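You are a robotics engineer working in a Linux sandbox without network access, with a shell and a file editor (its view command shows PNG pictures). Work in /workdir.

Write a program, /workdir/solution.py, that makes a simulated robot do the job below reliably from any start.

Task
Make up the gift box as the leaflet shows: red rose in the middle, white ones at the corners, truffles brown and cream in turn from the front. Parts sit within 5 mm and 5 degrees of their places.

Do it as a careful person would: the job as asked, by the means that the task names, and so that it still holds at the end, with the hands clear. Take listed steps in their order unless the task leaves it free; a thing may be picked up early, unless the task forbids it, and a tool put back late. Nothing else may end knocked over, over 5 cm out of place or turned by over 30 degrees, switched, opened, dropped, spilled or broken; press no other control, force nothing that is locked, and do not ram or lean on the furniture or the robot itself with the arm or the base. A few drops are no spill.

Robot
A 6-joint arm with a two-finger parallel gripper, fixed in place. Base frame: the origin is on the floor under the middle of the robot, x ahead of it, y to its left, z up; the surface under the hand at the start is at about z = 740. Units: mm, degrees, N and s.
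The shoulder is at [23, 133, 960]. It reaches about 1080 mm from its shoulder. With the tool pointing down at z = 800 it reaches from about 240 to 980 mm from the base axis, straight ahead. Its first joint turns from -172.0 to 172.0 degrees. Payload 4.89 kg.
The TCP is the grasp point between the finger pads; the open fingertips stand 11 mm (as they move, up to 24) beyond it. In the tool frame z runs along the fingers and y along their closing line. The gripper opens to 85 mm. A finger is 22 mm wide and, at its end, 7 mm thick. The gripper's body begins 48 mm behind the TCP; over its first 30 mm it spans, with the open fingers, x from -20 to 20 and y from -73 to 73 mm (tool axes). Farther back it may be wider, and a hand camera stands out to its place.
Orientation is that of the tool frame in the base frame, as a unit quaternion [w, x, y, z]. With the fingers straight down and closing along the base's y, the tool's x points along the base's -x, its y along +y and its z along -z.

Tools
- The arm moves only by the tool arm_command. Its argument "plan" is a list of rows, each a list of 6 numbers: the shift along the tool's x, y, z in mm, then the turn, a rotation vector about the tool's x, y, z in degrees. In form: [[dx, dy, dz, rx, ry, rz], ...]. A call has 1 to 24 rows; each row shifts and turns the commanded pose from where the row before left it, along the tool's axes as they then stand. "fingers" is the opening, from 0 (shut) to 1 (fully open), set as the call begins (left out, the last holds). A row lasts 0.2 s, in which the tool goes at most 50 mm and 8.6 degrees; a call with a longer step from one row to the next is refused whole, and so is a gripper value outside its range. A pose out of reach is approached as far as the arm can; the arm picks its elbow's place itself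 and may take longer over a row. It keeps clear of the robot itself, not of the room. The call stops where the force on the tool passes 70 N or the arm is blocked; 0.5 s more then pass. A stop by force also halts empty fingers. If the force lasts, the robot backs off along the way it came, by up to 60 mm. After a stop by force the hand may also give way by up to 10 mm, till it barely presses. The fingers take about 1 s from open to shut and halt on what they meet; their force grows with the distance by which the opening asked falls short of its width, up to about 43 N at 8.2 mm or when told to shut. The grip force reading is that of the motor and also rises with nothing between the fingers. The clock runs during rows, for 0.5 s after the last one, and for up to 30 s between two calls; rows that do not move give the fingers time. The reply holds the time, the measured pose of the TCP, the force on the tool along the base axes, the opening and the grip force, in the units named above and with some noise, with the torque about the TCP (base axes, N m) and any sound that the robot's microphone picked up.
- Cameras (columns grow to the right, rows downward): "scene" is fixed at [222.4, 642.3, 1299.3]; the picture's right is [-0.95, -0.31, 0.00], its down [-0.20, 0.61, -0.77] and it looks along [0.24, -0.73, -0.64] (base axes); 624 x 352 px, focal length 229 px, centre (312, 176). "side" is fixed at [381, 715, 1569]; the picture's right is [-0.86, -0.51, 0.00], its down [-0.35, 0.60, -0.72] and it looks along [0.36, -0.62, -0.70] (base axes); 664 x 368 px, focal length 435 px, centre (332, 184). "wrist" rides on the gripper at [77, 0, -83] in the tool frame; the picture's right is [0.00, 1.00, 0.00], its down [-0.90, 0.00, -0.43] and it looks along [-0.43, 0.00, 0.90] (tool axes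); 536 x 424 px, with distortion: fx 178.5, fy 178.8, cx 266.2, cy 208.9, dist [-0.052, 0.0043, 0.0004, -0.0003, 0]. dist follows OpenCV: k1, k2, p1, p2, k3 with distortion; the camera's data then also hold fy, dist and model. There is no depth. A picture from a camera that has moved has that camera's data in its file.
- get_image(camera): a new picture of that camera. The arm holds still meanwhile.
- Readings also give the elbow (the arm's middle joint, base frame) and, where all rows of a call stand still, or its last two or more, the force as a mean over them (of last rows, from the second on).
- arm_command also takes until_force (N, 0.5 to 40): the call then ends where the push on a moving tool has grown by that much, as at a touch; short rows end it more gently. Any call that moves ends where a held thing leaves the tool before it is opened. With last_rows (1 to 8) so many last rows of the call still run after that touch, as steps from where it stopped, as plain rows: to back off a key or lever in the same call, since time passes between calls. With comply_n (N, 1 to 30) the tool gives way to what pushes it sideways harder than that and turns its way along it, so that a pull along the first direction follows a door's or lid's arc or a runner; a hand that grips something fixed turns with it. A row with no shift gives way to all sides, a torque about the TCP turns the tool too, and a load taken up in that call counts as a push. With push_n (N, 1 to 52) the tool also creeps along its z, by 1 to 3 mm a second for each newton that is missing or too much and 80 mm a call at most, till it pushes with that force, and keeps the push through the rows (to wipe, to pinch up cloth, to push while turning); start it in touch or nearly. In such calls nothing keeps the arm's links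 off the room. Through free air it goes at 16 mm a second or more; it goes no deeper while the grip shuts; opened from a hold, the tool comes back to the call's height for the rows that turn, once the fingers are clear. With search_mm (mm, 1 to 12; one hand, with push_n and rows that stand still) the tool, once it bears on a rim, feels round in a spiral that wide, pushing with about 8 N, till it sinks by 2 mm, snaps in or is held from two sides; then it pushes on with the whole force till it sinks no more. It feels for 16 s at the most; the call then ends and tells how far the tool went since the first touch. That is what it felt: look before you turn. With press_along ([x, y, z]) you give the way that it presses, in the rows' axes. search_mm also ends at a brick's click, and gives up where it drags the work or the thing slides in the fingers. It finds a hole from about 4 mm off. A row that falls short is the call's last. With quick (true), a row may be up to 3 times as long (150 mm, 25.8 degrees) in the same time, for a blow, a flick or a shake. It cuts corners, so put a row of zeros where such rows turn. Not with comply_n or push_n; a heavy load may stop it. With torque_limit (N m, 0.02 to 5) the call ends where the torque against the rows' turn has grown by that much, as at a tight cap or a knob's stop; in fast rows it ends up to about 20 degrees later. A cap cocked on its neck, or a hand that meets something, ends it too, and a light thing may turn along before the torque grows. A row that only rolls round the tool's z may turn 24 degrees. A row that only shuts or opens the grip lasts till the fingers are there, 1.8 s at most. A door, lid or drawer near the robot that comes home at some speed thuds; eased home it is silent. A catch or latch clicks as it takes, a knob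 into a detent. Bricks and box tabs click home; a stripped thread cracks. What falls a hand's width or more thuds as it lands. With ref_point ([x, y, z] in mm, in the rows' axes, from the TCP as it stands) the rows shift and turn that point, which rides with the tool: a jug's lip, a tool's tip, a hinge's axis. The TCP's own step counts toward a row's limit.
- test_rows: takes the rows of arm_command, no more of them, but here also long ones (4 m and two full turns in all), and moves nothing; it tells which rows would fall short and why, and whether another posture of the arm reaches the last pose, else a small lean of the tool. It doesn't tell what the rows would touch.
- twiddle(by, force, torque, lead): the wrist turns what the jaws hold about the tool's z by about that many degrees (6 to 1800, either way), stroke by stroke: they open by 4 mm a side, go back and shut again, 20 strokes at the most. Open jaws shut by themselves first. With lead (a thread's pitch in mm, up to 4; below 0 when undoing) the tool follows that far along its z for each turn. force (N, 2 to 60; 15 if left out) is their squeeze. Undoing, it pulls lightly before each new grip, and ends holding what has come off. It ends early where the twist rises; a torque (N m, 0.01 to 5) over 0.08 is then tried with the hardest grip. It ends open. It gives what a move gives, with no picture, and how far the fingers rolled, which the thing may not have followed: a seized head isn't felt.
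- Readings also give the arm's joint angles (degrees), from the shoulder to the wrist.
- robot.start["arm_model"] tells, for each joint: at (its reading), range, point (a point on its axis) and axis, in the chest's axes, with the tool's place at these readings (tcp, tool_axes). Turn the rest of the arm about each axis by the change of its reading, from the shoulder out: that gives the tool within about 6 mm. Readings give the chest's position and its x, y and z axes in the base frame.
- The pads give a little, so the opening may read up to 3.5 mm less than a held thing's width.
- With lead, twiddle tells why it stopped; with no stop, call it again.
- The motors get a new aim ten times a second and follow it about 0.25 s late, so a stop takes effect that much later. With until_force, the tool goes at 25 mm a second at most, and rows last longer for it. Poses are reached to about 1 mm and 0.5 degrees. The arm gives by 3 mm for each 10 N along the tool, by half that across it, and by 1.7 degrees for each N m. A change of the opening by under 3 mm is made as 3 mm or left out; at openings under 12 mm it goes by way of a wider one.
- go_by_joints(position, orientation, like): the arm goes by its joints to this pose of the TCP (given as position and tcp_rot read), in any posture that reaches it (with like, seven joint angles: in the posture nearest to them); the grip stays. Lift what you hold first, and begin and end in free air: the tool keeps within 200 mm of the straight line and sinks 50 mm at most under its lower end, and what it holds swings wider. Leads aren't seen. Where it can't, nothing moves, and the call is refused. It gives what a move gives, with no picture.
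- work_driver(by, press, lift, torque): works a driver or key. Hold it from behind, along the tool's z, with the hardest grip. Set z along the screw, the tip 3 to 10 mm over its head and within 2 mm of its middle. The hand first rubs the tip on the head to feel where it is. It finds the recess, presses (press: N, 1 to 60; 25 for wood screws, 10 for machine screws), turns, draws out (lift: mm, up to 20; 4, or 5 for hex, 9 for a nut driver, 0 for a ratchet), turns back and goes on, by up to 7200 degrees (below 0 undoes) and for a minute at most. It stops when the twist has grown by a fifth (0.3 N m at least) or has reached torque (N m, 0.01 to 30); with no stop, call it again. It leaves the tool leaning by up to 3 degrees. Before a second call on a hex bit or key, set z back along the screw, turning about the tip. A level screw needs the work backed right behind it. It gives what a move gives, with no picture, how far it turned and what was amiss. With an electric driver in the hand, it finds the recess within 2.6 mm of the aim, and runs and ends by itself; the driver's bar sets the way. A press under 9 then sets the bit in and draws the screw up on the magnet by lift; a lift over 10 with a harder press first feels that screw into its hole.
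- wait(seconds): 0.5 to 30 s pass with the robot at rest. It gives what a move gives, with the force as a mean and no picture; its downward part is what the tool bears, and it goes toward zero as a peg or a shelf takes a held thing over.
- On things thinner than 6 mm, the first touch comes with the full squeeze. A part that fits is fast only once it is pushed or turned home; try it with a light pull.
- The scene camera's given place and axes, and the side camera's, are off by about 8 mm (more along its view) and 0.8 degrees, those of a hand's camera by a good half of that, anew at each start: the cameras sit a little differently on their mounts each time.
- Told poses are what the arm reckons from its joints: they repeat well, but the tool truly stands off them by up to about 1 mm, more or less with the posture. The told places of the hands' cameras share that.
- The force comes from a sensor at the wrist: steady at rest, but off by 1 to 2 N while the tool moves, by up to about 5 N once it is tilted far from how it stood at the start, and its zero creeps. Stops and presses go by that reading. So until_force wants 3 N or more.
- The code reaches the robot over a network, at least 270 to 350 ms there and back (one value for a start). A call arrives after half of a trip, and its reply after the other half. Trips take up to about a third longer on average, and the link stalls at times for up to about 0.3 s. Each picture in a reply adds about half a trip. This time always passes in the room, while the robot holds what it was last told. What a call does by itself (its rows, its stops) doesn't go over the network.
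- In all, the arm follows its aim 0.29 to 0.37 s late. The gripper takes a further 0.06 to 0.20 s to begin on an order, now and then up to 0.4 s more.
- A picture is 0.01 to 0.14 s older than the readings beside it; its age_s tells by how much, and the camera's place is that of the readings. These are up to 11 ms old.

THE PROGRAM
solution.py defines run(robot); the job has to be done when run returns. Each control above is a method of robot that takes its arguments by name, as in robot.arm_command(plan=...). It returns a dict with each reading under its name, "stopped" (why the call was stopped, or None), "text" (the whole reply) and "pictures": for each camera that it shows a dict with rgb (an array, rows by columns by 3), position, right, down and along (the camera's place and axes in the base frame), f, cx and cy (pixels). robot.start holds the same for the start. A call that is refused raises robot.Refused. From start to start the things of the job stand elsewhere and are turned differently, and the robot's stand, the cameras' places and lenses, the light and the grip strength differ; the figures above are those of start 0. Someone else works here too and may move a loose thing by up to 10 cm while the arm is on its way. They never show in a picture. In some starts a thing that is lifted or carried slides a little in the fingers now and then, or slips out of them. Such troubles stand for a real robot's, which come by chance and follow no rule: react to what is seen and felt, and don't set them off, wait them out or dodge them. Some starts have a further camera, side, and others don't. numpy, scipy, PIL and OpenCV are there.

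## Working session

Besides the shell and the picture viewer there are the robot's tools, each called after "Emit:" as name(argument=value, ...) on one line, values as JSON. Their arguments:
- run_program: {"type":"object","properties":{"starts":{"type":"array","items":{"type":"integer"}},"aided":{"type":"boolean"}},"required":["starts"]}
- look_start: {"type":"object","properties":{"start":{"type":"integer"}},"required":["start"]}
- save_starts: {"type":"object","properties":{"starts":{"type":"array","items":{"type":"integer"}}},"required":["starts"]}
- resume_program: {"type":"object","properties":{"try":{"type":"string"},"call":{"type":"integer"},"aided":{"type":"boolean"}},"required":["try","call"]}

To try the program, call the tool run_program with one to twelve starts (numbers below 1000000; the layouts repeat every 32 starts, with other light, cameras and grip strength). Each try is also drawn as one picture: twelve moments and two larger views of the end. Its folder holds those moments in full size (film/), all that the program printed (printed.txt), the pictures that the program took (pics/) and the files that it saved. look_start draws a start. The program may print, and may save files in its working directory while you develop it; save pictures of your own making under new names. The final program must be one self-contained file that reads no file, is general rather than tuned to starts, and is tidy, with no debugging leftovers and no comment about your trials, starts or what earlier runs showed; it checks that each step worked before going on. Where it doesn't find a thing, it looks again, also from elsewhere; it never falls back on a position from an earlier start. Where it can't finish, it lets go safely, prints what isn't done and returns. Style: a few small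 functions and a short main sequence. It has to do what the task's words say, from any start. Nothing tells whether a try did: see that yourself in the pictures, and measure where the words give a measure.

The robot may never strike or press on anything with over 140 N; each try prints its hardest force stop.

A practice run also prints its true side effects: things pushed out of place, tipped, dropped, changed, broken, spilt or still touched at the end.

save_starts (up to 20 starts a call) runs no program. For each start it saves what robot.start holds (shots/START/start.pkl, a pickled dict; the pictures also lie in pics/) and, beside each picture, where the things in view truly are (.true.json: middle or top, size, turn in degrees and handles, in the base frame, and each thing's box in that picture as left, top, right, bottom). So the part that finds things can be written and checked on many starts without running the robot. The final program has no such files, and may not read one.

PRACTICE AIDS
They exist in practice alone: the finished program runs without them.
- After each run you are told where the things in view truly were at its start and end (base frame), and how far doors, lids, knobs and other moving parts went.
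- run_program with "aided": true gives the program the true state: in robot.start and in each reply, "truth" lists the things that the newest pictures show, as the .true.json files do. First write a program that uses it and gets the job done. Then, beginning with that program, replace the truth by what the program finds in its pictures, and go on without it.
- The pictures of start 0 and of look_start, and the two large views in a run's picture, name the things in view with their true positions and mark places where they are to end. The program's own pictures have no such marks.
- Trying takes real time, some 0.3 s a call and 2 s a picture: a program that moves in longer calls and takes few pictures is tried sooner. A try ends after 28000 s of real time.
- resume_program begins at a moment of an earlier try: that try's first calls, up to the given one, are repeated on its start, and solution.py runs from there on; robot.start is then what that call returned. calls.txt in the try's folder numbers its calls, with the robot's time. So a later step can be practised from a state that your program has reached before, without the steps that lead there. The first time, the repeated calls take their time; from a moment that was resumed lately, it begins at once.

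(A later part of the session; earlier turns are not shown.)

```bash
cd /workdir && cat src/p7*.py
```

```text
# ---------------------------------------------------------------- the job

class Job:
    def __init__(self, robot):
        self.arm = Arm(robot)
        self.bench = Bench(self.arm)
        self.todo = leaflet()
        self.origin = None      # the hand's pose as it took the held part
        self.misses = []        # where the hand failed to get hold of a fallen part

    @property
    def parts(self):
        return [step.part for step in self.todo]

    def plan_grip(self, step, sighting):
        """The hand's best pose on a part: clear of other things, upright and with little left to turn."""
        part, obstacles, plans = step.part, self.bench.obstacles(but=sighting), []
        for turn in (0, 180) if part.shape.period < 360 else (0,):
            pose = sighting.pose @ flat(yaw=turn)
            for rank, grip in enumerate(part.grips):
                upright = pose @ part.grasp(grip)
                goal = shifted(leaned(shifted(upright, UP * 45)), -UP * 45)
                lean = norm(coordinates(goal)[4:])
                if reachable(goal) and lean <= (15 if isinstance(part.shape, Head) else 2):
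                    room = min(clearance(goal, part.opening, obstacles), 12)
                    turning = abs(twist(goal) - twist(self.bench.place(step) @ part.grasp(grip)))
                    cost = rank + lean - room + turning / 60 + 50 * (abs(twist(goal)) > 165)
                    plans.append((cost, len(plans), goal, pose))
        return min(plans)[2:] if plans else (None, None)

    def pull(self, part, pose):
        """Draws a part that lies out of reach nearer, with the fingertips of the leaning hand."""
        arm, top = self.arm, carry(pose, UP * part.shape.top)
        away = hard_way(hand(top + UP * 65, 0))
        outline = carry(pose, part.shape.points) - top
        far_edge = (outline @ unit(away))[abs(outline @ unit(away + 90)) < 8].max()

        def tips(reach, lean, height):
            axes = hand(top, heading(top) + 150, -lean * unit(away + 90))[:3, :3]
            return frame(top + reach * unit(away) + UP * height - fingertip(0) * axes[:, 2], axes)

        for reach in [far_edge + 14] * int(far_edge < 45) + [20, 10, 0, -10, -20]:
            for lean in range(30, 56, 4):
                if reachable(tips(reach, lean, 26)) and reachable(tips(reach, lean, -12)):
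                    arm.grip(0)
                    arm.travel(tips(reach - 40, lean, 80))
                    arm.go(tips(reach, lean, 26))
                    height = arm.lower(tips(reach, lean, -12), step=2, force=3) - 13.5
                    arm.go(tips(reach, lean, height), tips(reach - 70, lean, height), step=10)
                    return arm.go(tips(reach - 100, lean, 80))
        raise Trouble(f'the {part.name} lies out of reach')

    def take(self, step):
        arm, bench, part = self.arm, self.bench, step.part
        for _ in range(7):
            sighting = bench.locate(part, self.parts)
            goal, pose = self.plan_grip(step, sighting)
            if goal is not None or not part.block:
                break
            self.pull(part, sighting.pose)
        sighting.failures += 1
        if goal is None:
            raise Trouble(f'the {part.name} stays out of reach')
        on_part = inv(pose) @ goal
        arm.grip(part.opening)
        arm.travel(shifted(goal, UP * 45))
        pose, support = sighting.shape.fit(arm.look(), pose)
        if support < .55:
            raise Trouble(f'the {part.name} is no longer there')
        if arm.enter(pose @ on_part, part.depth) > 2.5:
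            raise Trouble(f'the fingers met something at the {part.name}')
        arm.grip(part.closing)
        if not arm.holding or abs(arm.gap - part.width) > 2 + part.width / 6:
            arm.grip(part.opening)
            raise Trouble(f'the grip missed the {part.name}')
        bench.loose.remove(sighting)
        bench.note_beside(sighting, self.parts)
        arm.load, self.origin = inv(on_part), pose @ on_part
        arm.rise(part.lift - part.foot if part.block else 45, step=15)

    def see_stem(self):
        """Updates a rose's pose in the hand from where its stem ends, seen against the bright stand."""
        arm, views = self.arm, []
        for height in (70, 125):
            arm.travel(leaned(shifted(self.origin, UP * height)))
            views.append(arm.look())
        tip = stem_end(views, flat(z=arm.load[2, 3]))
        if tip is None:
            raise Trouble("the rose's stem is not in sight")
        arm.load = frame(tip, Rotation.align_vectors(-tip, arm.load[:3, 2])[0].as_matrix() @ arm.load[:3, :3])

    def hover(self, step):
        """Brings the held part over its place and looks at that. Tells whether it's still under the part."""
        arm, bench, part = self.arm, self.bench, step.part
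        place = bench.place(step)
        for lift in (part.lift, part.lift + 110):
            goal = shifted(place, UP * (TABLE + lift - place[2, 3])) @ inv(arm.load)
            arm.travel(leaned(goal), cruise=goal[2, 3])
            view = arm.look()
            view.cover(part.shape.corners(view.tool @ arm.load))
            if bench.see_box(view):
                if step.base and step.base.part is not LINER:
                    bench.see_built(view, step.base)
                return apart(at(place), at(bench.place(step))) < 15
        raise Trouble('the box is not where it was')

    def put(self, step):
        arm, part = self.arm, step.part
        for shift in ((0, 0), (.8, .8), (-.8, -.8), (.8, -.8), (-.8, .8)):
            if isinstance(part.shape, Head):
                self.see_stem()
            if not (self.hover(step) or self.hover(step)):
                raise Trouble('the box keeps moving')
            place = self.bench.place(step)
            goal = place @ flat(*shift, part.drop or -2) @ inv(arm.load)
            if step.way:
                way = [place @ inv(step.place) @ pose @ inv(arm.load) for pose in step.way]
                arm.go(way[0], step=10)
                arm.settle(way[0])
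                if not arm.move(*way[1:], goal, step=2.5, until_force=8):
                    arm.rise(45, step=10)
                    break
                return arm.release(part.release)
            arm.go(shifted(goal, UP * min(arm.pose[2, 3] - goal[2, 3], part.sink + 70)), step=20)
            if arm.enter(goal, part.sink + 2) < part.short:
                return arm.release(part.release)
            arm.rise(20, step=10)
        raise Trouble(f'the {part.name} does not go in')

    def put_back(self, part):
        self.arm.travel(shifted(self.origin, UP * 60))
        self.arm.enter(self.origin, 45)
        self.arm.release(part.release)

    def stands_ready(self, step, middle):
        """Whether a fallen part stands so that it can be taken as usual. If so, it counts as loose again."""
        bench, part, pose = self.bench, step.part, middle @ inv(step.part.block.middle)
        shape, foot = (part.shape, part.foot) if bench.on_table(pose) else (part.boxed, FLOOR)
        level = abs(middle[2, 0]) < .07 and middle[2, 2] > .96 and abs(pose[2, 3] - TABLE - foot) < 7
        if not level or not (bench.on_table(pose) or part is DIVIDER and apart(at(pose), at(bench.box)) < 25):
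            return False
        sighting = Sighting(shape, flat(*at(middle)[:2], TABLE + foot, yaw_of(pose)), 1, failures=-2)
        bench.loose.append(sighting)
        if bench.confirm(sighting):
            goal = self.plan_grip(step, sighting)[0]
            if goal is None or clearance(goal, part.opening, bench.obstacles(but=sighting)) > 3:
                return True
            bench.loose.remove(sighting)
        return False

    def lift(self, part, middle):
        """Picks a fallen part up however it lies, by a hold that hasn't failed before."""
        arm, steps = self.arm, np.arange(-160, 161, 8)
        if part is DIVIDER and abs(middle[2, 2]) < .2:      # a board that seems nearly flat is pinched as if it were
            middle = middle @ frame(axes=rot(X * np.degrees(np.arctan(middle[2, 2] / middle[2, 1]))))
        ground = flat(*at(middle)[:2], TABLE - 10 + FLOOR * (not self.bench.on_table(middle)))
        obstacles = np.vstack([self.bench.obstacles(), carry(ground, list(product(steps, steps, [0])))])

        def cost(hold):
            pose = middle @ hold.start
            failures = sum(norm(at(pose) - place) < 20 for place in self.misses)
            return hold.cost + effort(pose, hold.opening, obstacles) + 8 * failures

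        hold = min(part.holds(), key=cost)
        if cost(hold) == np.inf:
            return self.pull(part, middle @ inv(part.block.middle))
        goal = middle @ hold.start
        arm.grip(hold.opening)
        arm.travel(goal @ flat(z=-45))
        if part is INSERT:      # its wells leave the fingers little play
            pose, support = part.shape.fit(arm.look(), middle @ inv(part.block.middle), LOOSE)
            goal = pose @ part.block.middle @ hold.start if support > .6 else goal
            arm.go(goal @ flat(z=-30), step=10)
        if not arm.move(goal, step=3, until_force=4):
            arm.go(arm.pose @ flat(z=min(fingertip(hold.opening) - fingertip(hold.width) + 1.5, -1)))
        left = (inv(arm.pose) @ goal)[2, 3]
        if left < 14:
            arm.grip(max(hold.width - 10, 0))
            if arm.holding and abs(arm.gap - hold.width) < 9:
                arm.load = flat(z=left) @ inv(part.block.middle @ hold.end)
                return arm.rise(60, step=10)
        self.misses.append(at(goal))
        arm.release(hold.opening - arm.gap)
        raise Trouble(f'the grip missed the fallen {part.name}')

    def set_down(self, part):
        """Sets a held part down upright, or so that it comes a step nearer to that. Gives the spot.

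        A block held by its top and bottom is tipped over. A board held by its edges is laid across a corner of the
        box, where the fingers get at its faces.
        """
        arm, bench, block = self.arm, self.bench, part.block
        on_block = inv(arm.load @ block.middle)
        roll = 90 * round(np.degrees(np.arctan2(on_block[1, 2], -on_block[2, 2])) / 90)
        if part is not DIVIDER:
            roll -= np.clip(roll, -55, 55)
            places = [bench.last[TRAY] @ flat(yaw=yaw) for yaw in (0, 90, 180, 270)]
        else:
            place = flat(-94, 57, BOX.top, 45) if roll % 180 else flat(z=FLOOR)
            places = [bench.box @ place @ flat(yaw=yaw) for yaw in (0, 180)]
        turned, obstacles = frame(axes=rot(-X * roll)), bench.obstacles()
        turned[2, 3] = -carry(turned, block.corners)[:, 2].min()
        goal = min((place @ turned @ on_block for place in places), key=lambda p: effort(p, arm.gap + 10, obstacles))
        arm.travel(leaned(shifted(goal, UP * 65)))
        arm.lower(shifted(goal, -UP * 15), step=3, force=3)
        spot = at(arm.pose @ inv(on_block))
        arm.release(10)
        return spot

    def inspect(self, step):
        """Checks from above that a part sits in its place."""
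        bench, part = self.bench, step.part
        for height, turn in ((200, 0), (250, 90)):
            vantage = carry(bench.place(step), [-110 * (part is CARD), 0, part.shape.top])
            yaw = yaw_of(bench.place(step)) if part is CARD else None
            view = self.arm.look_at(vantage, height, yaw, off=5 - 10 * (part is CARD))
            bench.see_box(view)
            pose, support = part.boxed.fit(view, bench.place(step), LOOSE, (6, 4, 2.5, 1.5), least=.2)
            error = inv(bench.place(step)) @ pose
            if support > .55 and norm(at(error)[:2]) < 5 and abs(error[2, 3]) < 6 and norm(rotvec(error[:3, :3])) < 5:
                bench.built[step] = inv(bench.box) @ bench.place(step)
                if part is not LINER:
                    bench.see_built(view, step, LYING)
                return True
        return False

    def retrieve(self, step, spot):
        """Finds a large part that has gone astray. Gives None if it stands ready, else lifts it and gives its spot."""
        middle = self.bench.hunt(step.part, spot)
        if self.stands_ready(step, middle):
            return None
        self.lift(step.part, middle)
        return at(middle)

    def install(self, step):
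        """Puts one part in its place, and gets it back where it goes astray. Tells whether it's seen to sit there."""
        arm, part, spot, placed = self.arm, step.part, None, False
        for _ in range(24 if part.block else 8):
            try:
                if arm.load is not None and part.block:
                    spot = self.set_down(part)
                elif spot is None:
                    if arm.load is None:
                        self.take(step)
                    self.put(step)
                    spot, placed = at(self.bench.place(step)), True
                elif apart(spot, at(self.bench.place(step))) < 25 and self.inspect(step):
                    return True
                elif part.block:
                    spot = self.retrieve(step, spot)
                elif placed:
                    return False
                else:
                    spot = None
            except Trouble as trouble:
                print(f'{part.name}: {trouble}')
                spot = getattr(trouble, 'spot', spot)
        raise Trouble(f'the {part.name} could not be put in its place')

    def let_go(self):
        """Puts down whatever the hand still holds, and takes the hand clear."""
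        try:
            if self.arm.load is not None:
                part = self.todo[0].part
                self.set_down(part) if part.block else self.put_back(part)
            self.arm.rise(100)
        except Trouble as trouble:
            print(f'While letting go, {trouble}.')


def run(robot):
    job, unsure = Job(robot), []
    try:
        job.bench.calibrate()
        job.bench.survey(job.parts)
        while job.todo:
            if not job.install(job.todo[0]):
                unsure.append(job.todo[0].part.name)
            job.todo.pop(0)
    except (Trouble, robot.Refused) as trouble:
        print(f'Stopped, because {trouble}. Not done:', ', '.join(part.name for part in job.parts))
    job.let_go()
    if unsure:
        print('Put in, but not seen to sit right:', ', '.join(unsure))
    elif not job.todo:
        print('The gift box is made up.')
```

```bash
cd /workdir && cat src/p2*.py src/p3*.py; cat dev/debug.py
```

```text
# ---------------------------------------------------------------- vision

# Ranges of mean log brightness, log(red / green) and log(green / blue).
COLOURS = {
    'white': ((4.75, -.11, -.10), (9, .11, .19)),
    'pale': ((4.5, -.11, -.10), (9, .16, .32)),
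    'black': ((0, -.22, -.18), (4.65, .10, .16)),
    'green': ((3.2, -.80, .10), (5.0, -.25, .60)),
    'gold': ((3.8, -.02, .56), (9, .32, 1.5)),
    'wood': ((4.5, .00, .17), (9, .27, .62)),
    'brown': ((2.8, .10, .00), (4.85, .80, .55)),
    'pink': ((4.2, .20, -.60), (9, .95, .02)),
    'red': ((3.0, .95, -.80), (9, 3.0, .50)),
}

# How far a fit may readily shift and turn a thing, along and about its own axes.
LYING = np.array([4, 4, 0, 0, 0, 4.])
FREE = np.array([4, 4, 6, 0, 0, 4.])
LOOSE = np.array([4, 4, 6, 6, 6, 4.])
KNOWN = np.array([.7, .7, 0, 0, 0, .4])


def tones(rgb):
    log = np.log(np.maximum(rgb, 0) + 4)
    return np.stack([log.mean(-1), log[..., 0] - log[..., 1], log[..., 1] - log[..., 2]], -1)


def coloured(rgb, name):
    low, high = COLOURS[name]
    tone = tones(rgb)
    return ((tone > low) & (tone < high)).all(-1)


def blur(image, sigma):
    return cv2.GaussianBlur(np.float32(image), (0, 0), sigma)


def fingertip(gap):
    """How far the fingertips stand beyond the TCP."""
    return np.interp(gap, [0, 25, 40, 55, 70, 85], [24.3, 24.1, 22.8, 20.2, 16.6, 11.1])


def solve(errors, weights, guess, scale):
    """Least squares that discounts errors over scale and keeps unknowns that nothing fixes near zero."""
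    error, eye = errors(guess), np.eye(len(guess))
    slope = np.array([errors(guess + 1e-3 * axis) - error for axis in eye]).T / 1e-3
    step = np.zeros(len(guess))
    for _ in range(8):
        weighted = slope.T * weights / (1 + ((error + slope @ step) / scale) ** 2)
        step = -np.linalg.solve(weighted @ slope + eye, weighted @ error + guess)
    return guess + step


class View:
    """One picture of the wrist camera, with the hand's pose and opening."""

    def __init__(self, picture, tool, gap, mount):
        self.rgb = blur(picture['rgb'], .6)
        self.covered = np.zeros(self.rgb.shape[:2], np.uint8)
        axes = rot(rotvec(np.array([picture[k] for k in ('right', 'down', 'along')]).T))
        self.told = frame(picture['position'], axes)
        self.pose, self.tool, self.gap = self.told @ mount, tool, gap
        self.focal = np.array([picture['f'], picture['fy']])
        self.middle = np.array([picture['cx'], picture['cy']])
        self.dist = picture['dist']

    def project(self, points):
        local = carry(inv(self.pose), points)
        xy = np.clip(local[..., :2] / np.maximum(local[..., 2:], 1), -3, 3)
        k1, k2, p1, p2, k3 = self.dist
        r2 = (xy ** 2).sum(-1, keepdims=True)
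        scale = 1 + r2 * (k1 + r2 * (k2 + r2 * k3)) + 2 * (p1 * xy[..., 1:] + p2 * xy[..., :1])
        return (xy * scale + r2 * [p2, p1]) * self.focal + self.middle

    def pixels(self, uv):
        rows = uv.reshape(len(uv), -1, 2).astype(np.float32)
        rgb = cv2.remap(self.rgb, rows, None, cv2.INTER_CUBIC, borderMode=cv2.BORDER_REPLICATE)
        return rgb.reshape(*uv.shape[:-1], 3)

    def cover(self, points):
        """Marks what lies behind a body with these corners as unseen."""
        hull = cv2.convexHull(self.project(points).astype(np.int32))
        cv2.polylines(cv2.fillConvexPoly(self.covered, hull, 1), [hull], True, 1, 5)

    def sees(self, points):
        """Which points lie in the picture, neither covered nor behind the gripper."""
        uv = self.project(points)
        within = np.clip(uv, 3, np.array(self.covered.shape[::-1]) - 4)
        clear = (uv == within).all(-1) & (self.covered[within[..., 1].astype(int), within[..., 0].astype(int)] == 0)
        eye = at(inv(self.tool) @ self.pose)
        ray = carry(inv(self.tool), points) - eye
        share = (12 - eye[0]) / np.minimum(ray[..., 0], -1e-3)
        y, z = eye[1] + share * ray[..., 1], eye[2] + share * ray[..., 2]
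        between = (abs(y) * 1.3 < self.gap / 2 - 1) & (z > -25)
        return clear & ((z > fingertip(self.gap) + 3) | between | (share > 1))

    def top_view(self, plane, radius, grain):
        """The picture laid onto a square of a plane: colours, which are seen, and their places in the plane."""
        steps = np.arange(-round(radius / grain), round(radius / grain) + 1) * grain
        places = np.dstack(np.meshgrid(steps, steps, 0))
        points = carry(plane, places)
        return self.pixels(self.project(points)), self.sees(points), places


class Trace:
    """The picture's edges next to those of a shape. A wall that faces the camera ends at its foot."""

    def __init__(self, view, shape, pose, window):
        facing = ((at(inv(pose) @ view.pose) - shape.points) * shape.normals).sum(1) > 0
        self.view, self.points = view, shape.points - np.outer(shape.walls * facing, UP)
        self.seen = view.sees(carry(pose, self.points))
        uv = view.project(carry(pose, self.points))
        along = view.project(carry(pose, self.points + .5 * np.cross(UP, shape.normals))) - uv
        along /= norm(along, axis=1, keepdims=True) + 1e-9
        outward = view.project(carry(pose, self.points + .5 * shape.normals)) - uv
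        self.across = along[:, ::-1] * [1, -1]
        self.across *= np.sign((outward * self.across).sum(1, keepdims=True))
        steps = np.arange(-window - 1, window + 1.01, .25)
        line = uv[:, None] + steps[:, None] * self.across[:, None]
        profile = sum(view.pixels(line + k * along[:, None]) for k in (-.8, 0, .8)) @ shape.channel / 3
        fall, steps = profile[:, :-6] - profile[:, 6:], steps[3:-3]
        best = (fall * (1 - .3 * (steps / window) ** 2))[:, 1:-1].argmax(1) + 1
        a, b, c = (fall[np.arange(len(fall)), best + k] for k in (-1, 0, 1))
        offset = steps[best] + .25 * np.clip((c - a) / np.maximum(4 * b - 2 * a - 2 * c, 1e-6), -2, 2)
        self.uv = uv + offset[:, None] * self.across
        self.strength = np.clip(b / 5 - .4, 0, 1) * self.seen

    def misfit(self, pose):
        return ((self.view.project(carry(pose, self.points)) - self.uv) * self.across).sum(1)


@dataclass(eq=False)
class Shape:
    """A thing's edges, with its origin under its middle. `channel` is higher on it than beside it."""
    edges: list
    top: float
    channel: tuple
    colour: str
    period: int = 180       # the turn after which it looks the same
    inset: float = 4        # how far inside the edges its colour is checked, unless `spots` are given
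    spots: list = None
    grain: float = 3        # mm to a cell of the search
    twins: tuple = ()       # poses that look almost the same

    def __post_init__(self):
        edges = np.array(self.edges)
        self.points, self.normals, self.walls = edges[:, :3], edges[:, 3:6], edges[:, 6]
        self.weights = edges[:, 7] / edges[:, 7].sum()
        self.patches = np.array(self.spots or self.points - self.inset * self.normals)[:, :3]
        self.radius = norm(self.points[:, :2], axis=1).max()

    def corners(self, pose):
        """Points whose hull holds the thing."""
        return carry(pose, [*self.points, *(self.points - np.outer(self.walls, UP)), np.zeros(3)])

    def tinted(self, view, pose):
        """The share of its patches in sight that have its colour."""
        patches = carry(pose, self.patches)
        right = coloured(view.pixels(view.project(patches)), self.colour)[view.sees(patches)]
        return right.sum() / max(len(right), 1)

    def fit(self, view, pose, slack=LYING, windows=(4, 2.5, 1.5), least=.45):
        """Lays the edges on the picture. Gives the pose and its support: the share of edges that bear it out."""
        free, change = np.diag(slack)[slack > 0], np.zeros((slack > 0).sum())
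        for window in windows:
            trace = Trace(view, self, pose @ nudge(change @ free), window)
            change = solve(lambda q: trace.misfit(pose @ nudge(q @ free)), trace.strength, change, window / 3)
        pose = pose @ nudge(change @ free)
        agrees = trace.strength * (abs(trace.misfit(pose)) < 1)
        by_side = self.weights @ agrees / max(self.weights @ trace.seen, least)
        by_length = agrees.sum() / max(trace.seen.sum(), .67 * least * len(agrees))
        return pose, min(by_side, by_length) * min(1, 1.5 * self.tinted(view, pose))

    def search(self, view, base, radius, spread=None, slack=LYING, count=4):
        """Fitted poses and their support, the best first, around a pose and turned from it by up to spread."""
        grain, half = self.grain, int(self.radius / self.grain) + 2
        rgb, seen, places = view.top_view(base @ flat(z=self.top), radius + half * grain, grain)
        slope = -np.dstack(np.gradient(blur(rgb @ self.channel, .7))[::-1])
        slope *= (seen / (norm(slope, axis=2) + 2))[..., None]
        tint = np.float32(coloured(rgb, self.colour) & seen)
        weights = np.sqrt(self.weights)[:, None] / np.sqrt(self.weights).sum()

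        def match(image, points, values):
            kernel = np.zeros((2 * half + 1, 2 * half + 1, values.shape[1]), np.float32)
            np.add.at(kernel, tuple((points / grain + half).round().astype(int).T[::-1]), values)
            return cv2.matchTemplate(image, kernel, cv2.TM_CCORR)

        spread = self.period / 2 if spread is None else min(spread, self.period / 2)
        steps = int(spread * self.radius / grain / 90 + .5)
        yaws = np.arange(-steps, steps + 1) * spread / max(steps, 1)
        scores = np.array([match(slope, self.points @ turn, self.normals @ turn * weights)
                           * match(tint, self.patches @ turn, np.array([[1 / len(self.patches)]]))
                           for turn in (rot(UP * yaw)[:2].T for yaw in yaws)])
        best, found = scores.max(0), []
        rows, columns = np.nonzero((best == ndimage.maximum_filter(best, 5)) & (best > .04))
        for i in np.argsort(-best[rows, columns])[:count]:
            yaw = yaws[scores[:, rows[i], columns[i]].argmax()]
            pose, support = self.fit(view, base @ flat(*places[rows[i] + half, columns[i] + half], yaw), slack)
            found += [(pose, support)] + [self.fit(view, pose @ twin, slack) for twin in self.twins]
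        return sorted(found, key=lambda f: -f[1])


class Head(Shape):
    """A rose, found as a blob of its colour. Its x runs along the head's longer side."""

    def fit(self, view, pose, *_, **__):
        return pose, self.tinted(view, pose)

    def search(self, view, base, radius, *_, **__):
        rgb, seen, places = view.top_view(base @ flat(z=self.top), radius + 36, self.grain)
        mask = ndimage.binary_closing(coloured(rgb, self.colour), iterations=2)
        mask = ndimage.binary_opening(ndimage.binary_fill_holes(mask), iterations=2) & seen
        density = blur(mask, 11 / self.grain) - blur(mask, 24 / self.grain)
        found = []
        for spot in places[(density == ndimage.maximum_filter(density, 15)) & (density > .2)]:
            for _ in range(4):
                distance = norm(places - spot, axis=2)
                head = places[mask & (distance < 30)]
                spot = head.mean(0)
            spread, axes = np.linalg.eigh(np.cov(head[:, :2].T))
            short, long = 4 * np.sqrt(spread)
            around = (mask | ~seen)[(distance > 31) & (distance < 35)].mean()
            if 29 < short < 50 and 38 < long < 62 and norm(spot) < radius:
                found.append((base @ flat(*spot, heading(axes[:, 1])), 1 - 2 * around))
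        return sorted(found, key=lambda f: -f[1])


class Strip(Shape):
    """An upright card, found from above as a thin white line. Its y runs along the line."""

    def fit(self, view, pose, *_, **__):
        return pose, len(self.search(view, pose, 14))

    def search(self, view, base, radius, *_, **__):
        rgb, seen, places = view.top_view(base @ flat(z=self.top), radius + 40, self.grain)
        whiteness = tones(rgb) @ [1, -1, -2]
        ridge = whiteness - ndimage.grey_opening(whiteness, size=round(15 / self.grain))
        peak = np.maximum(ndimage.maximum_filter(ridge, round(25 / self.grain)), .7)
        labels = ndimage.label((ridge > peak / 2) & coloured(rgb, self.colour) & seen, np.ones((3, 3)))[0]
        found = []
        for label in np.nonzero(np.bincount(labels.ravel())[1:] * self.grain ** 2 > 50)[0] + 1:
            line = places[labels == label]
            spread, axes = np.linalg.eigh(np.cov(line[:, :2].T))
            along, across = (line[:, :2] @ axes[:, ::-1]).T
            middle = axes @ [across.mean(), (along.min() + along.max()) / 2]
            if spread[0] < 12 and 49 < np.ptp(along) < 75 and norm(middle) < radius:
                found.append((base @ flat(*middle, 0, wrap(heading(axes[:, 0]), 180)), 1 - norm(middle) / 1000))
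        return sorted(found, key=lambda f: -f[1])


def edge(middle, normal, length, wall=0):
    """Probes along a straight edge: point, outward normal, height of the wall below, weight."""
    count = max(int(length / 7), 3)
    return [[*(middle + t * np.cross(UP, normal)), *normal, wall, 1 / count]
            for t in np.linspace(-length / 2, length / 2, count)]


def rectangle(width, depth, z, wall=0, way=1, corner=3, sides=(X, -X, Y, -Y)):
    """The edges of a block's top, or with way -1 of an opening."""
    size = np.array([width, depth, 0])
    return [probe for n in sides for probe in
            edge(n * size / 2 + UP * z, n * way, max(size.sum() - abs(n) @ size - 2 * corner, .5), wall)]


def circle(diameter, z, way=1, centre=(0, 0), count=12, wall=0):
    normals = [unit(360 * i / count) for i in range(count)]
    return [[*(n * diameter / 2 + [*centre, z]), *n * way, wall, .7 / count] for n in normals]


def stem_end(views, plane):
    """Where a held rose's stem, the one line that is green in all views, ends in a plane of the hand; or None."""
    tops = [view.top_view(view.tool @ plane, 24, .5) for view in views]
    green, places = np.min([-tones(rgb)[..., 1] for rgb, _, _ in tops], axis=0), tops[0][2]
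    ridge = ndimage.uniform_filter1d(green - ndimage.grey_opening(green, size=(41, 1)), 7, axis=0)
    xs, ys = places[0, :, 0], places[:, 0, 1]
    lines = np.array([y + slope * (xs + 20) for y in np.arange(-9, 9.1, .5) for slope in np.arange(-.3, .31, .03)])
    along = ridge[np.searchsorted(ys, lines - .25), range(len(xs))] * (xs > -12)
    sums = np.cumsum(along - along.max() / 2 * (xs > -12), axis=1)
    line, end = np.unravel_index(sums.argmax(), sums.shape)
    return carry(plane, [xs[end - 3], lines[line, end - 3], 0]) if sums.max() > .5 else None


def calibrate(views, shape, poses):
    """The camera's offset on its mount and a thing's pose, from views of it and its rough pose in each."""
    start, guess = flat(*at(poses[0])[:2], TABLE, yaw_of(poses[0])), np.zeros(10)

    def unpack(q):
        mount = nudge(q[:6] * [8, 8, 8, .8, .8, .8])
        for view in views:
            view.pose = view.told @ mount
        return mount, start @ flat(10 * q[6], 10 * q[7], 0, 2 * q[8]), q[9]

    def errors(q):
        _, pose, bloom = unpack(q)
        return np.concatenate([t.misfit(pose) + bloom for t in traces])

    for scale in (8, 2, .7, .4):
        traces = [Trace(view, shape, pose, 3) for view, pose in zip(views, poses)]
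        guess = solve(errors, np.concatenate([t.strength for t in traces]), guess, scale)
        mount, pose, _ = unpack(guess)
        poses = [pose] * len(views)
    return mount, pose


# ---------------------------------------------------------------- finding a part that has fallen

def region(view, colour, box, spot):
    """How surely each pixel has a colour. Wood and gold are told by being yellower than the table round a spot."""
    if colour not in ('wood', 'gold'):
        return coloured(view.rgb, colour)
    white = np.median(tones(view.pixels(view.project(carry(box, BOX.patches)))), axis=0)
    light, red, yellow = np.moveaxis(tones(blur(view.rgb, .7)) - white, 2, 0)
    near = norm(np.dstack(np.indices(red.shape)[::-1]) - view.project(spot), axis=2) < 110
    table = near & (light > -1.4) & (red > .1) & (red < .45) & (yellow > .17) & (yellow < .6)
    ratio = np.percentile([.66, *red[table] / yellow[table]], 65)
    excess = (ratio * yellow - red) / (.04 if colour == 'wood' else .1)
    return np.clip(excess - .3, 0, 1) * (yellow > .17) * (red > (.05 if colour == 'wood' else -.1)) * (light > -1.6)


def behind_box(box, eye, points):
    """Which points the box's walls hide from the eye."""
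    eye, points = carry(inv(box), eye), carry(inv(box), points)
    at_rim = points + (eye - points) * (60 - points[..., 2:]) / (eye[2] - points[..., 2:])
    inside = [(abs(p[..., :2]) < [130, 93]).all(-1) for p in (points, at_rim)]
    return (points[..., 2] < 55) & (inside[0] != inside[1])


def evolve(score, poses, rng, count, scale, spin):
    """Improves the best poses side by side by ever smaller random changes, till one is left."""
    for scale, count in zip(np.geomspace(scale, .4, 20), np.geomspace(count, 1.5, 20).astype(int)):
        tries = np.repeat(poses[np.argsort(-score(poses, scale))[:count]], 1200 // count, axis=0)
        change = rng.normal(0, scale, (len(tries), 6)) * (rng.random((len(tries), 6)) < .5)
        change[::1200 // count] = 0
        tries[:, :3, 3] += (tries[:, :3, :3] @ change[:, :3, None])[..., 0]
        tries[:, :3, :3] = tries[:, :3, :3] @ rot(change[:, 3:] * spin)
        poses = tries.reshape(count, -1, 4, 4)[range(count), score(tries, scale).reshape(count, -1).argmax(1)]
    return poses[0]


@dataclass
class Hold:
    """A way to hold a block."""
    start: np.ndarray       # the hand's pose on it as the fingers begin to close
    end: np.ndarray         # and once they have turned it flush with their pads
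    width: float
    opening: float
    cost: float


class Block:
    """A part as a plain block with holes in its top. Its origin is in its middle, its x along its length."""

    def __init__(self, size, yaw=0, holes=(), hollow=False, topsy=True):
        self.size, self.hollow = np.array(size, float), hollow
        self.topsy = topsy                              # whether either face may be taken for its top
        self.middle = flat(z=size[2] / 2, yaw=yaw)      # on the part
        self.corners = np.array(list(product((-.5, .5), repeat=3))) * size
        self.inner = np.array(list(product(*[np.linspace(3 - s / 2, s / 2 - 3, s // 40 + 2) for s in size])))
        probes = [[carry(inv(self.middle), p[:3]), UP, 0 * UP, 3 * rot(-yaw * UP) @ p[3:6]] for p in holes]
        for m, n in combinations([X, Y, UP, -X, -Y, -UP], 2):
            along = np.cross(m, n) * size
            for t in np.arange(7 - norm(along) / 2, norm(along) / 2 - 3, 14) / max(norm(along), 1):
                probes.append([(m + n) * size / 2 + t * along, m, n, 1.8 * (m + n)])
        self.probes = np.array(probes).transpose(1, 0, 2)   # points on edges, the two faces there, the way out

    def match(self, view, image, box, poses, scale):
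        """How well the block's colour and outline fit one picture, at each pose."""
        points, m, n, out = self.probes
        axes, middles = poses[:, :3, :3], poses[:, None, :3, 3]

        def read(local):
            places = local @ axes.transpose(0, 2, 1) + middles
            values = cv2.remap(image, np.float32(view.project(places)), None, cv2.INTER_LINEAR)
            return np.where(behind_box(box, at(view.pose), places)[..., None], np.nan, values)

        rays = (at(view.pose) - middles) @ axes - points
        outline = ((rays * m).sum(-1) > 0) != ((rays * n).sum(-1) > 0)
        on, off = read(points - out), read(points + out * max(scale / 3, 1))
        contrast = np.tanh(norm((on - off) * [4, 8, 8, 1], axis=-1)) * (.2 + on[..., 3]) * (1 - .7 * off[..., 3])
        edges = (np.nan_to_num(contrast, nan=.3) * outline).sum(1) / np.maximum(outline.sum(1), len(points) / 2)
        return edges + .7 * np.nan_to_num(read(self.inner)[..., 3], nan=.4).mean(1)

    def find(self, views, colour, box, spot):
        """Its pose near a spot, however it lies, and how well that fits the pictures."""
        regions = [np.where(view.covered, .3, region(view, colour, box, spot)) for view in views]
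        images = [np.float32(np.dstack([tones(view.rgb), blur(mask, 1)])) for view, mask in zip(views, regions)]

        def score(poses, scale):
            lowest = (poses[:, 2, :3] @ self.corners.T).min(1)
            poses[:, 2, 3] = np.maximum(poses[:, 2, 3], TABLE - lowest)
            fits = [self.match(view, image, box, poses, scale) for view, image in zip(views, images)]
            return np.mean(fits, axis=0) - .002 * (poses[:, 2, 3] - TABLE)

        rng, spin = np.random.default_rng(0), 120 / np.hypot(np.roll(self.size, 1), np.roll(self.size, 2))
        poses = np.array([flat(*rng.normal(spot[:2], 35), TABLE + rng.uniform(0, 90), rng.uniform(0, 360))
                          @ frame(axes=rot(rng.normal(0, 12, 3)) @ rot(X * rng.uniform(-100, 100) * (i % 2)))
                          for i in range(8000)])
        rough = evolve(score, poses, rng, 150, 12, spin)
        rolled = [rough @ frame(axes=rot(UP * yaw) @ rot(X * roll)) for yaw in (0, 180) for roll in range(0, 360, 10)]
        best = evolve(score, np.array(rolled), rng, 72, 5, spin)
        return best @ nudge([0, 0, 0, 180 * (self.topsy and best[2, 2] < 0), 0, 0]), score(best[None], 0)[0]

    def holds(self):
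        """Across it from each of its long sides, or on each wall. A board may be swung up as the fingers close."""
        for side, x, pitch, yaw in product((0, 90, 180, 270), (0, 30, -30, 60, -60), (0, 20, -20), (0, 180)):
            width, height = np.roll(self.size[1:], side // 90)
            foot, sideways = frame(axes=rot(X * side)) @ flat(x, 0, -height / 2), side % 180 > 0
            if self.hollow:
                foot, width, height, sideways = flat(yaw=side) @ flat(x, 84, -self.size[2] / 2), 3, self.size[2], 0
            grasp = frame(UP * max(height - 24, height / 2 - 8), rot(Y * pitch)) @ hand(UP * fingertip(width), yaw)
            for swing, margin in product((0, 15, -15, 30, -30) if width == 6 else (0,), (12, 24)):
                opening = width + margin + 2 * height * np.sin(np.radians(abs(swing)))
                cost = 10 * sideways + abs(x) / 20 + abs(pitch) / 6 + abs(swing) / 12 - margin / 1.5
                yield Hold(foot @ frame(axes=rot(X * swing)) @ grasp, foot @ grasp, width, opening, cost)




# ================= development logging
import pickle, time, traceback
np.set_printoptions(precision=1, suppress=True, linewidth=200)
_LOG = open('log.txt', 'w'); _PICS = {}; _STATE = dict(call=0, truth=None, t=0)
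def say(*a):
    _LOG.write('[%d %.0fs] ' % (_STATE['call'], _STATE['t']) + ' '.join(str(x) for x in a) + '\n'); _LOG.flush()
def _p(T):
    if T is None: return 'None'
    tilt = np.degrees(np.arccos(min(1, abs(T[2, 2]))))
    return '(%.1f %.1f %.1f y%.1f%s)' % (*T[:3, 3], yaw_of(T), ' t%.1f' % tilt if tilt > .3 else '')
class _Robot:
    def __init__(s, r): s.r = r; s.start = r.start; s.Refused = r.Refused
    def arm_command(s, **k):
        _STATE['call'] += 1; r = s.r.arm_command(**k); _STATE['t'] = r['time']
        if r['stopped'] or 'sound' in r['text'] or 'thud' in r['text']: say('   STOP', (r['stopped'] or '')[:60], r['text'][r['text'].find('sound'):][:60] if 'sound' in r['text'] else '', r['position'], r['wrist_force'], r['moment'], r['finger_gap'])
        if 'fingers' in k: say('   grip %.1f -> %.1f f%.1f F%s' % (k['fingers'] * 85, r['finger_gap'], r['grasp_force'], r['wrist_force']))
        return r
    def get_image(s, **k):
        _STATE['call'] += 1; r = s.r.get_image(**k); _STATE['truth'] = r.get('truth'); return r
_print = print
def print(*a):
    say('PRINT', *a); _STATE['n'] = _STATE.get('n', 0) + 1
    if _STATE['n'] < 9 or 'made up' in str(a[0]): _print('[%d]' % _STATE['call'], str(a[0])[:60], end='; ')
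_look = Arm.look
def _lk(s):
    v = _look(s); j = _STATE['job']
    _PICS[_STATE['call']] = dict(tool=s.pose, gap=s.gap, mount=s.mount, truth=_STATE['truth'], box=j.bench.box, held=s.load,
                                 built=[(k.part.name, p) for k, p in j.bench.built.items()])
    return v
Arm.look = _lk
def _fmt(x):
    if isinstance(x, np.ndarray) and x.shape == (4, 4): return _p(x)
    if isinstance(x, (tuple, list)): return '[' + ' '.join(_fmt(y) for y in x[:3]) + ']'
    if isinstance(x, Shape): return x.colour
    if isinstance(x, Part): return x.name
    if isinstance(x, Step): return x.part.name
    if isinstance(x, Sighting): return x.shape.colour + _p(x.pose) + '%.2f' % x.support
    if isinstance(x, (float, np.floating)): return '%.2f' % x
    if isinstance(x, View): return 'v'
    return str(x)
def _wrap(cls, name, extra=None, pre=False):
    if not hasattr(cls, name): return
    f = getattr(cls, name)
    def g(s, *a, **k):
        if pre: say(name.upper(), *map(_fmt, a))
        r = f(s, *a, **k)
        if not pre or extra: say(' ', name, *map(_fmt, a), '->', _fmt(r), extra(s, *a) if extra else '')
        return r
    setattr(cls, name, g)
def _wrapfit(cls):
    f = cls.fit; depth = [0]
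    def g(s, view, pose, *a, **k):
        r = f(s, view, pose, *a, **k)
        if not _STATE.get('searching') and not (s is BOX and a and a[0] is KNOWN): say('    fit', s.colour, 'by', _p(inv(pose) @ r[0]), '%.2f' % r[1])
        return r
    cls.fit = g
    h = cls.search
    def k(s, *a, **kw):
        _STATE['searching'] = 1; r = h(s, *a, **kw); _STATE['searching'] = 0
        if a[2] < 290: say('    search', s.colour, _fmt(r))
        return r
    cls.search = k
_wrapfit(Shape); _wrapfit(Head); _wrapfit(Strip)
_wrap(Bench, 'find_box', lambda s: _p(s.box)); _wrap(Bench, 'calibrate', lambda s: _p(s.box) + str(at(s.arm.mount)) + str(rotvec(s.arm.mount[:3, :3])))
_wrap(Bench, 'survey', lambda s, *a: ' '.join(_fmt(x) for x in s.loose))
_wrap(Bench, 'see_built', lambda s, v, st, *a: _p(s.built.get(st)))
_wrap(Job, 'plan_grip'); _wrap(Job, 'see_stem', lambda s, *a: str(at(s.arm.load)))
_wrap(Arm, 'enter'); 
for _n in ('install', 'pull', 'put', 'inspect', 'put_back', 'lift', 'set_down'): _wrap(Job, _n, pre=True)
_tv = Arm.travel
def _travel(s, goal, *a, **k):
    if norm(coordinates(goal)[4:]) > 20: say('   lean goal', _p(goal), 'tw %.0f' % twist(goal))
    return _tv(s, goal, *a, **k)
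Arm.travel = _travel
_wrap(Bench, 'hunt', lambda s, p, *a: _tr(p)); _wrap(Job, 'stands_ready')
_ins = Job.install
_SHAPES = [BOX, PLATE] + [p.shape for p in (DIVIDER, LINER, BAR, INSERT, CARD, BROWN, CREAM, RED, WHITE, PINK)]
_SAVED = {}; _RESUME = None
def _dump(s):
    b = s.bench
    _SAVED[_STATE['call']] = pickle.dumps(dict(n=len(s.todo), mount=s.arm.mount, offsets=s.arm.offsets, box=b.box, home=b.home, built={s._all.index(k): p for k, p in b.built.items()},
        loose=[(_SHAPES.index(x.shape), x.pose, x.support) for x in b.loose], last={_SHAPES.index(k): p for k, p in b.last.items() if k in _SHAPES}))
    pickle.dump(_SAVED, open('states.pkl', 'wb'))
def _restore(s):
    r = pickle.loads(_RESUME); b = s.bench; s.arm.mount, s.arm.offsets, b.box, b.home = r['mount'], r['offsets'], r['box'], r['home']
    s.arm.read(s.arm.robot.start); b.built = {s._all[i]: p for i, p in r['built'].items()}; b.loose = [Sighting(_SHAPES[i], p, q) for i, p, q in r['loose']]
    b.last = {_SHAPES[i]: p for i, p in r.get('last', {}).items()}
    s.todo[:] = s._all[len(s._all) - r['n']:]
    b.calibrate = lambda: None; sv = b.survey
    def once(*a): b.survey = sv
    b.survey = once
def _inst(s, step):
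    _dump(s)
    if len(s._all) - len(s.todo) >= _LAST: raise Trouble('dev stop')
    try: return _ins(s, step)
    except Trouble as t:
        if step.part.block: raise
        print('SKIP', t)
        if s.arm.load is not None: raise
Job.install = _inst
_init = Job.__init__
def _in(s, r):
    _STATE['job'] = s; _init(s, r); s._all = list(s.todo)
    if _RESUME: _restore(s)
_LAST = 99
Job.__init__ = _in
_run = run
def run(robot):
    t = time.time()
    try: _run(_Robot(robot))
    except Exception: say(traceback.format_exc()); _print(traceback.format_exc()[-300:])
    pickle.dump(_PICS, open('pics.pkl', 'wb')); say('END real %.0f s' % (time.time() - t))
def _tr(part):
    return [(np.round(t['centre']).tolist(), t['tilt']) for t in _STATE['truth'] or [] if part.name.split()[-1] in t['name']]
def _truth(name, p):
    return min([t for t in _STATE['truth'] if name in t['name']], key=lambda t: norm(np.array(t['centre']) - p))
```

```bash
cd /workdir && ls runs | tail -30; cat dev/ed.py dev/show.py dev/final.py; cat tmp/exp.py | head -60
```

```text
029_start94
029_start98
030_start91
031_start88
032_start120
032_start123
032_start125
032_start126
032_start130
032_start136
033_start120
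034_start120
035_start133
035_start134
035_start137
035_start143
035_start149
035_start152
035_start154
035_start156
036_start156
037_start156
038_start149
038_start156
039_start156
040_start149
040_start156
041_start134
041_start137
041_start156
def edit(f,*pairs):
    s=open(f).read()
    for a,b in zip(pairs[::2],pairs[1::2]):
        assert s.count(a)==1,(s.count(a),a)
        s=s.replace(a,b)
    open(f,'w').write(s)
def between(f,a,b,new):
    s=open(f).read(); i=s.index(a); j=s.index(b,i+1) if b else len(s); open(f,'w').write(s[:i]+new+s[j:])
exec(open('dev/lib.py').read())
# show.py cols scale crop run:call[:PART] ...   (nearest picture at or after the call)
cols,s=int(sys.argv[1]),float(sys.argv[2]); x0,y0,x1,y1=map(int,sys.argv[3].split(',')) if sys.argv[3]!='-' else (0,0,536,300)
ims=[];lab=[]
for a in sys.argv[4:]:
    f=a.split(':'); run=f[0] if '_' in f[0] else RUN+'_start'+f[0]; RUN=run.split('_')[0]
    n=min(k for k in pk(run)[1] if k>=int(f[1])); v,r=vw(run,n); im=draw(v,None,None,s=s)
    if len(f)>2:
        if f[2]=='BOX': im=draw(v,BOX,r['box'],im,s=s)
        elif r['held'] is not None: im=draw(v,eval(f[2]).shape,v.tool@r['held'],im,s=s)
    ims.append(im[int(y0*s):int(y1*s),int(x0*s):int(x1*s)]); lab.append(run.split('start')[1]+':%d'%n)
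mont(ims,cols,'tmp/a.png',1,lab)
exec(open('dev/lib.py').read())
# final.py runs... : the last aided truth, in the box's frame
for run in sys.argv[1:]:
  for d in sorted(glob.glob(f'runs/{run}*')):
    P=pk(d[5:])[1]; T=P[max(P)]['truth']; b=[t for t in T if 'gift box' in t['name']][0]; B=inv(flat(*b['centre'][:2],740,b['yaw']))
    out=[]
    for t in T:
        p=carry(B,t['centre']); n=t['name'].split()[-1]
        if n=='box': continue
        if n=='rose':
            g=np.array([-38.3,0])+56*np.round((p[:2]-[-38.3,0])/56); out.append('r%+.0f%+.0f z%d t%d'%(*(p[:2]-g),p[2],t['tilt']))
        else: out.append('%s%.0f,%.0f z%d y%.0f t%d'%(n[0].upper(),*p,wrap(t['yaw']-b['yaw'],180),t['tilt']))
    print(d[-3:],' '.join(out))
def run(robot):
    truth = [t for t in robot.start['truth'] if 'rose' in t['name']]
    job = Job(_Robot(robot)); arm, bench = job.arm, job.bench; rng = np.random.default_rng(int(truth[0]['centre'][0])); data = []
    bench.calibrate(); bench.survey(job.parts)
    def g(x): return arm.read(robot.arm_command(plan=[[0.] * 6], fingers=x / 85))
    def trial(pose, b):
        arm.move(pose, step=10); L = bool(g(b)['stopped'])
        if L: arm.read(robot.arm_command(plan=[[0.] * 6] * 3))
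        r = arm.gap, arm.squeeze, arm.gap + arm.squeeze / 6.2, L; g(52); return r
    for step in job.todo[-9:]:
        part = step.part
        s = bench.locate(part, job.parts); goal, pose = job.plan_grip(step, s)
        i = int(np.argmin([apart(t['centre'], at(pose)) for t in truth]))
        g(52); arm.travel(shifted(goal, UP * 45)); arm.enter(goal, 28)
        first = trial(goal, 30); w = first[2]; data.append((i, -1, 35.3, 0, 0, 0, 0, 5.3, *first, *first))
        for k in range(22):
            dyaw, dx, dy, dz, short = rng.uniform(-15, 15), rng.uniform(-4, 4), rng.uniform(-3, 3), rng.choice([-8, 0, 7]), rng.uniform(4, 7)
            t = trial(goal @ flat(dx, dy, dz, dyaw), w - short); ref = trial(goal, min(w, t[2]) - 5.3)
            data.append((i, k, w, dyaw, dx, dy, dz, short, *t, *ref)); w = ref[2]
            if w < 28: break
        bench.loose.remove(s); arm.rise(60); np.save('data.npy', data)
```

```bash
cd /workdir && grep -n "INSTALL liner" -A60 runs/035_start152/log.txt | cut -c1-200 | head -90; cat runs/035_start152/calls.txt | sed -n 60,75p | cut -c1-200
```

```text
66:[136 345s] INSTALL liner
67-[138 349s]     search black [[(88.1 -472.6 740.0 y-0.2) 0.85] [(91.6 -470.1 740.0 y89.7) 0.51] [(88.3 -449.8 740.0 y-0.2) 0.37]]
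68-[138 349s]   plan_grip liner black(88.1 -472.6 740.0 y-0.2)1.00 -> [(170.7 -473.0 783.3 y-90.2) (88.1 -472.6 740.0 y-0.2)] 
69-[139 351s]    grip 20.0 -> 19.9 f0.2 F[-0.8, -0.7, 0.3]
70-[142 359s]     fit black by (-1.2 0.7 0.0 y-0.2) 0.81
71-[143 361s]   enter (169.5 -472.6 783.3 y-90.4) 17 -> 32.93 
72-[143 361s] PRINT liner: the fingers met something at the liner
73-[146 373s]     search black [[(88.6 -472.2 740.0 y-0.4) 0.68] [(91.7 -474.9 740.0 y89.7) 0.48] [(168.4 -472.2 740.0 y-179.1) 0.40]]
74-[146 373s]   plan_grip liner black(88.6 -472.2 740.0 y-0.4)1.00 -> [(171.2 -472.8 783.3 y-90.4) (88.6 -472.2 740.0 y-0.4)] 
75-[147 374s]    grip 20.0 -> 19.9 f0.0 F[-0.8, -0.3, 0.5]
76-[150 386s]     fit black by (-1.9 0.1 0.0 y0.0) 0.81
77-[151 388s]   enter (169.3 -472.7 783.3 y-90.4) 17 -> 33.13 
78-[151 388s] PRINT liner: the fingers met something at the liner
79-[154 400s]     search black [[(88.8 -471.9 740.0 y-0.4) 0.70] [(91.9 -474.6 740.0 y89.8) 0.48] [(168.6 -471.6 740.0 y1.2) 0.41]]
80-[154 400s]   plan_grip liner black(88.8 -471.9 740.0 y-0.4)1.00 -> [(171.4 -472.4 783.3 y-90.4) (88.8 -471.9 740.0 y-0.4)] 
81-[155 402s]    grip 20.0 -> 19.9 f0.0 F[-0.6, -0.9, 0.6]
82-[158 413s]     fit black by (-2.0 0.1 0.0 y-0.1) 0.81
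83-[159 415s]   enter (169.5 -472.4 783.3 y-90.4) 17 -> 33.24 
84-[159 415s] PRINT liner: the fingers met something at the liner
85-[162 427s]     search black [[(88.7 -471.8 740.0 y-0.3) 0.69] [(91.9 -474.6 740.0 y89.7) 0.48] [(168.1 -471.7 740.0 y1.3) 0.38]]
86-[162 427s]   plan_grip liner black(88.7 -471.8 740.0 y-0.3)1.00 -> [(171.3 -472.3 783.3 y-90.3) (88.7 -471.8 740.0 y-0.3)] 
87-[163 429s]    grip 20.0 -> 19.9 f0.0 F[-0.8, -0.7, 0.3]
88-[166 440s]     fit black by (-2.0 -0.1 0.0 y0.0) 0.80
89-[167 442s]   enter (169.3 -472.4 783.3 y-90.3) 17 -> 33.74 
90-[167 442s] PRINT liner: the fingers met something at the liner
91-[170 454s]     search black [[(88.6 -471.9 740.0 y-0.4) 0.73] [(91.8 -474.6 740.0 y89.7) 0.48] [(168.6 -471.8 740.0 y-179.3) 0.41]]
92-[170 454s]   plan_grip liner black(88.6 -471.9 740.0 y-0.4)1.00 -> [(171.2 -472.4 783.3 y-90.4) (88.6 -471.9 740.0 y-0.4)] 
93-[171 456s]    grip 20.0 -> 19.9 f0.1 F[-0.5, 0.0, 0.0]
94-[174 467s]     fit black by (-1.9 -0.1 0.0 y0.0) 0.81
95-[175 470s]   enter (169.3 -472.5 783.3 y-90.4) 17 -> 33.75 
96-[175 470s] PRINT liner: the fingers met something at the liner
97-[178 481s]     search black [[(88.6 -471.7 740.0 y-0.3) 0.59] [(91.8 -474.5 740.0 y89.8) 0.48] [(168.8 -471.7 740.0 y0.8) 0.40]]
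98-[180 483s]     search black [[(89.1 -472.5 740.0 y-0.5) 0.82] [(92.3 -474.6 740.0 y89.9) 0.50] [(64.3 -472.4 740.0 y-0.9) 0.38]]
99-[180 483s]   plan_grip liner black(89.1 -472.5 740.0 y-0.5)1.00 -> [(171.7 -473.2 783.3 y-90.5) (89.1 -472.5 740.0 y-0.5)] 
100-[181 485s]    grip 20.0 -> 19.9 f0.1 F[-0.3, -0.5, -0.6]
101-[184 496s]     fit black by (-2.5 0.3 0.0 y0.1) 0.81
102-[185 498s]   enter (169.1 -472.8 783.3 y-90.4) 17 -> 35.56 
103-[185 498s] PRINT liner: the fingers met something at the liner
104-[188 510s]     search black [[(88.9 -471.9 740.0 y-0.4) 0.62] [(92.0 -474.7 740.0 y89.6) 0.48] [(168.9 -472.0 740.0 y0.6) 0.38]]
105-[190 512s]     search black [[(89.3 -472.3 740.0 y-0.4) 0.82] [(92.5 -474.3 740.0 y89.9) 0.49] [(89.5 -453.5 740.0 y-0.3) 0.32]]
106-[190 512s]   plan_grip liner black(89.3 -472.3 740.0 y-0.4)1.00 -> [(171.9 -472.9 783.3 y-90.4) (89.3 -472.3 740.0 y-0.4)] 
107-[191 514s]    grip 20.0 -> 19.9 f0.0 F[-0.4, -0.8, -0.5]
108-[194 525s]     fit black by (-2.8 0.4 0.0 y0.0) 0.80
109-[195 528s]   enter (169.1 -472.4 783.3 y-90.4) 17 -> 35.94 
110-[195 528s] PRINT liner: the fingers met something at the liner
111-[198 539s]     search black [[(88.5 -472.1 740.0 y-0.4) 0.77] [(91.5 -474.8 740.0 y89.7) 0.50] [(168.5 -472.1 740.0 y0.6) 0.44]]
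112-[198 539s]   plan_grip liner black(88.5 -472.1 740.0 y-0.4)1.00 -> [(171.1 -472.6 783.3 y-90.4) (88.5 -472.1 740.0 y-0.4)] 
113-[199 541s]    grip 20.0 -> 19.9 f0.0 F[-1.1, 0.2, 0.1]
114-[202 552s]     fit black by (-2.1 0.1 0.0 y-0.0) 0.80
115-[203 555s]   enter (169.0 -472.5 783.3 y-90.4) 17 -> 30.45 
116-[203 555s] PRINT liner: the fingers met something at the liner
117-[206 566s]     search black [[(88.6 -471.9 740.0 y-0.4) 0.74] [(91.7 -474.7 740.0 y89.7) 0.50] [(169.1 -472.1 740.0 y-179.7) 0.42]]
118-[206 566s]   plan_grip liner black(88.6 -471.9 740.0 y-0.4)1.00 -> [(171.2 -472.4 783.3 y-90.4) (88.6 -471.9 740.0 y-0.4)] 
119-[207 568s]    grip 20.0 -> 19.9 f0.0 F[-0.3, -0.1, 0.4]
120-[210 580s]     fit black by (-2.0 -0.3 0.0 y-0.0) 0.80
121-[211 582s]   enter (169.2 -472.7 783.3 y-90.4) 17 -> 33.46 
122-[211 582s] PRINT liner: the fingers met something at the liner
123-[214 593s]     search black [[(88.9 -472.0 740.0 y-0.4) 0.74] [(91.9 -474.7 740.0 y89.7) 0.49] [(169.0 -471.9 740.0 y0.8) 0.41]]
124-[214 593s]   plan_grip liner black(88.9 -472.0 740.0 y-0.4)1.00 -> [(171.5 -472.5 783.3 y-90.4) (88.9 -472.0 740.0 y-0.4)] 
125-[215 595s]    grip 20.0 -> 19.9 f0.1 F[-0.2, -0.8, 0.8]
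126-[218 607s]     fit black by (-2.2 -0.1 0.0 y0.1) 0.81
60 145.8 s arm_command
61 146.1 s get_image
62 149.8 s arm_command
63 150.1 s get_image
64 165.8 s arm_command
65 170.9 s arm_command
66 174.8 s arm_command
67 176.5 s arm_command
68 178.7 s arm_command
69 184.4 s arm_command
70 185.9 s arm_command
71 191.2 s arm_command
72 192.7 s arm_command
73 194.3 s arm_command
74 195.5 s arm_command
75 197.4 s arm_command
```

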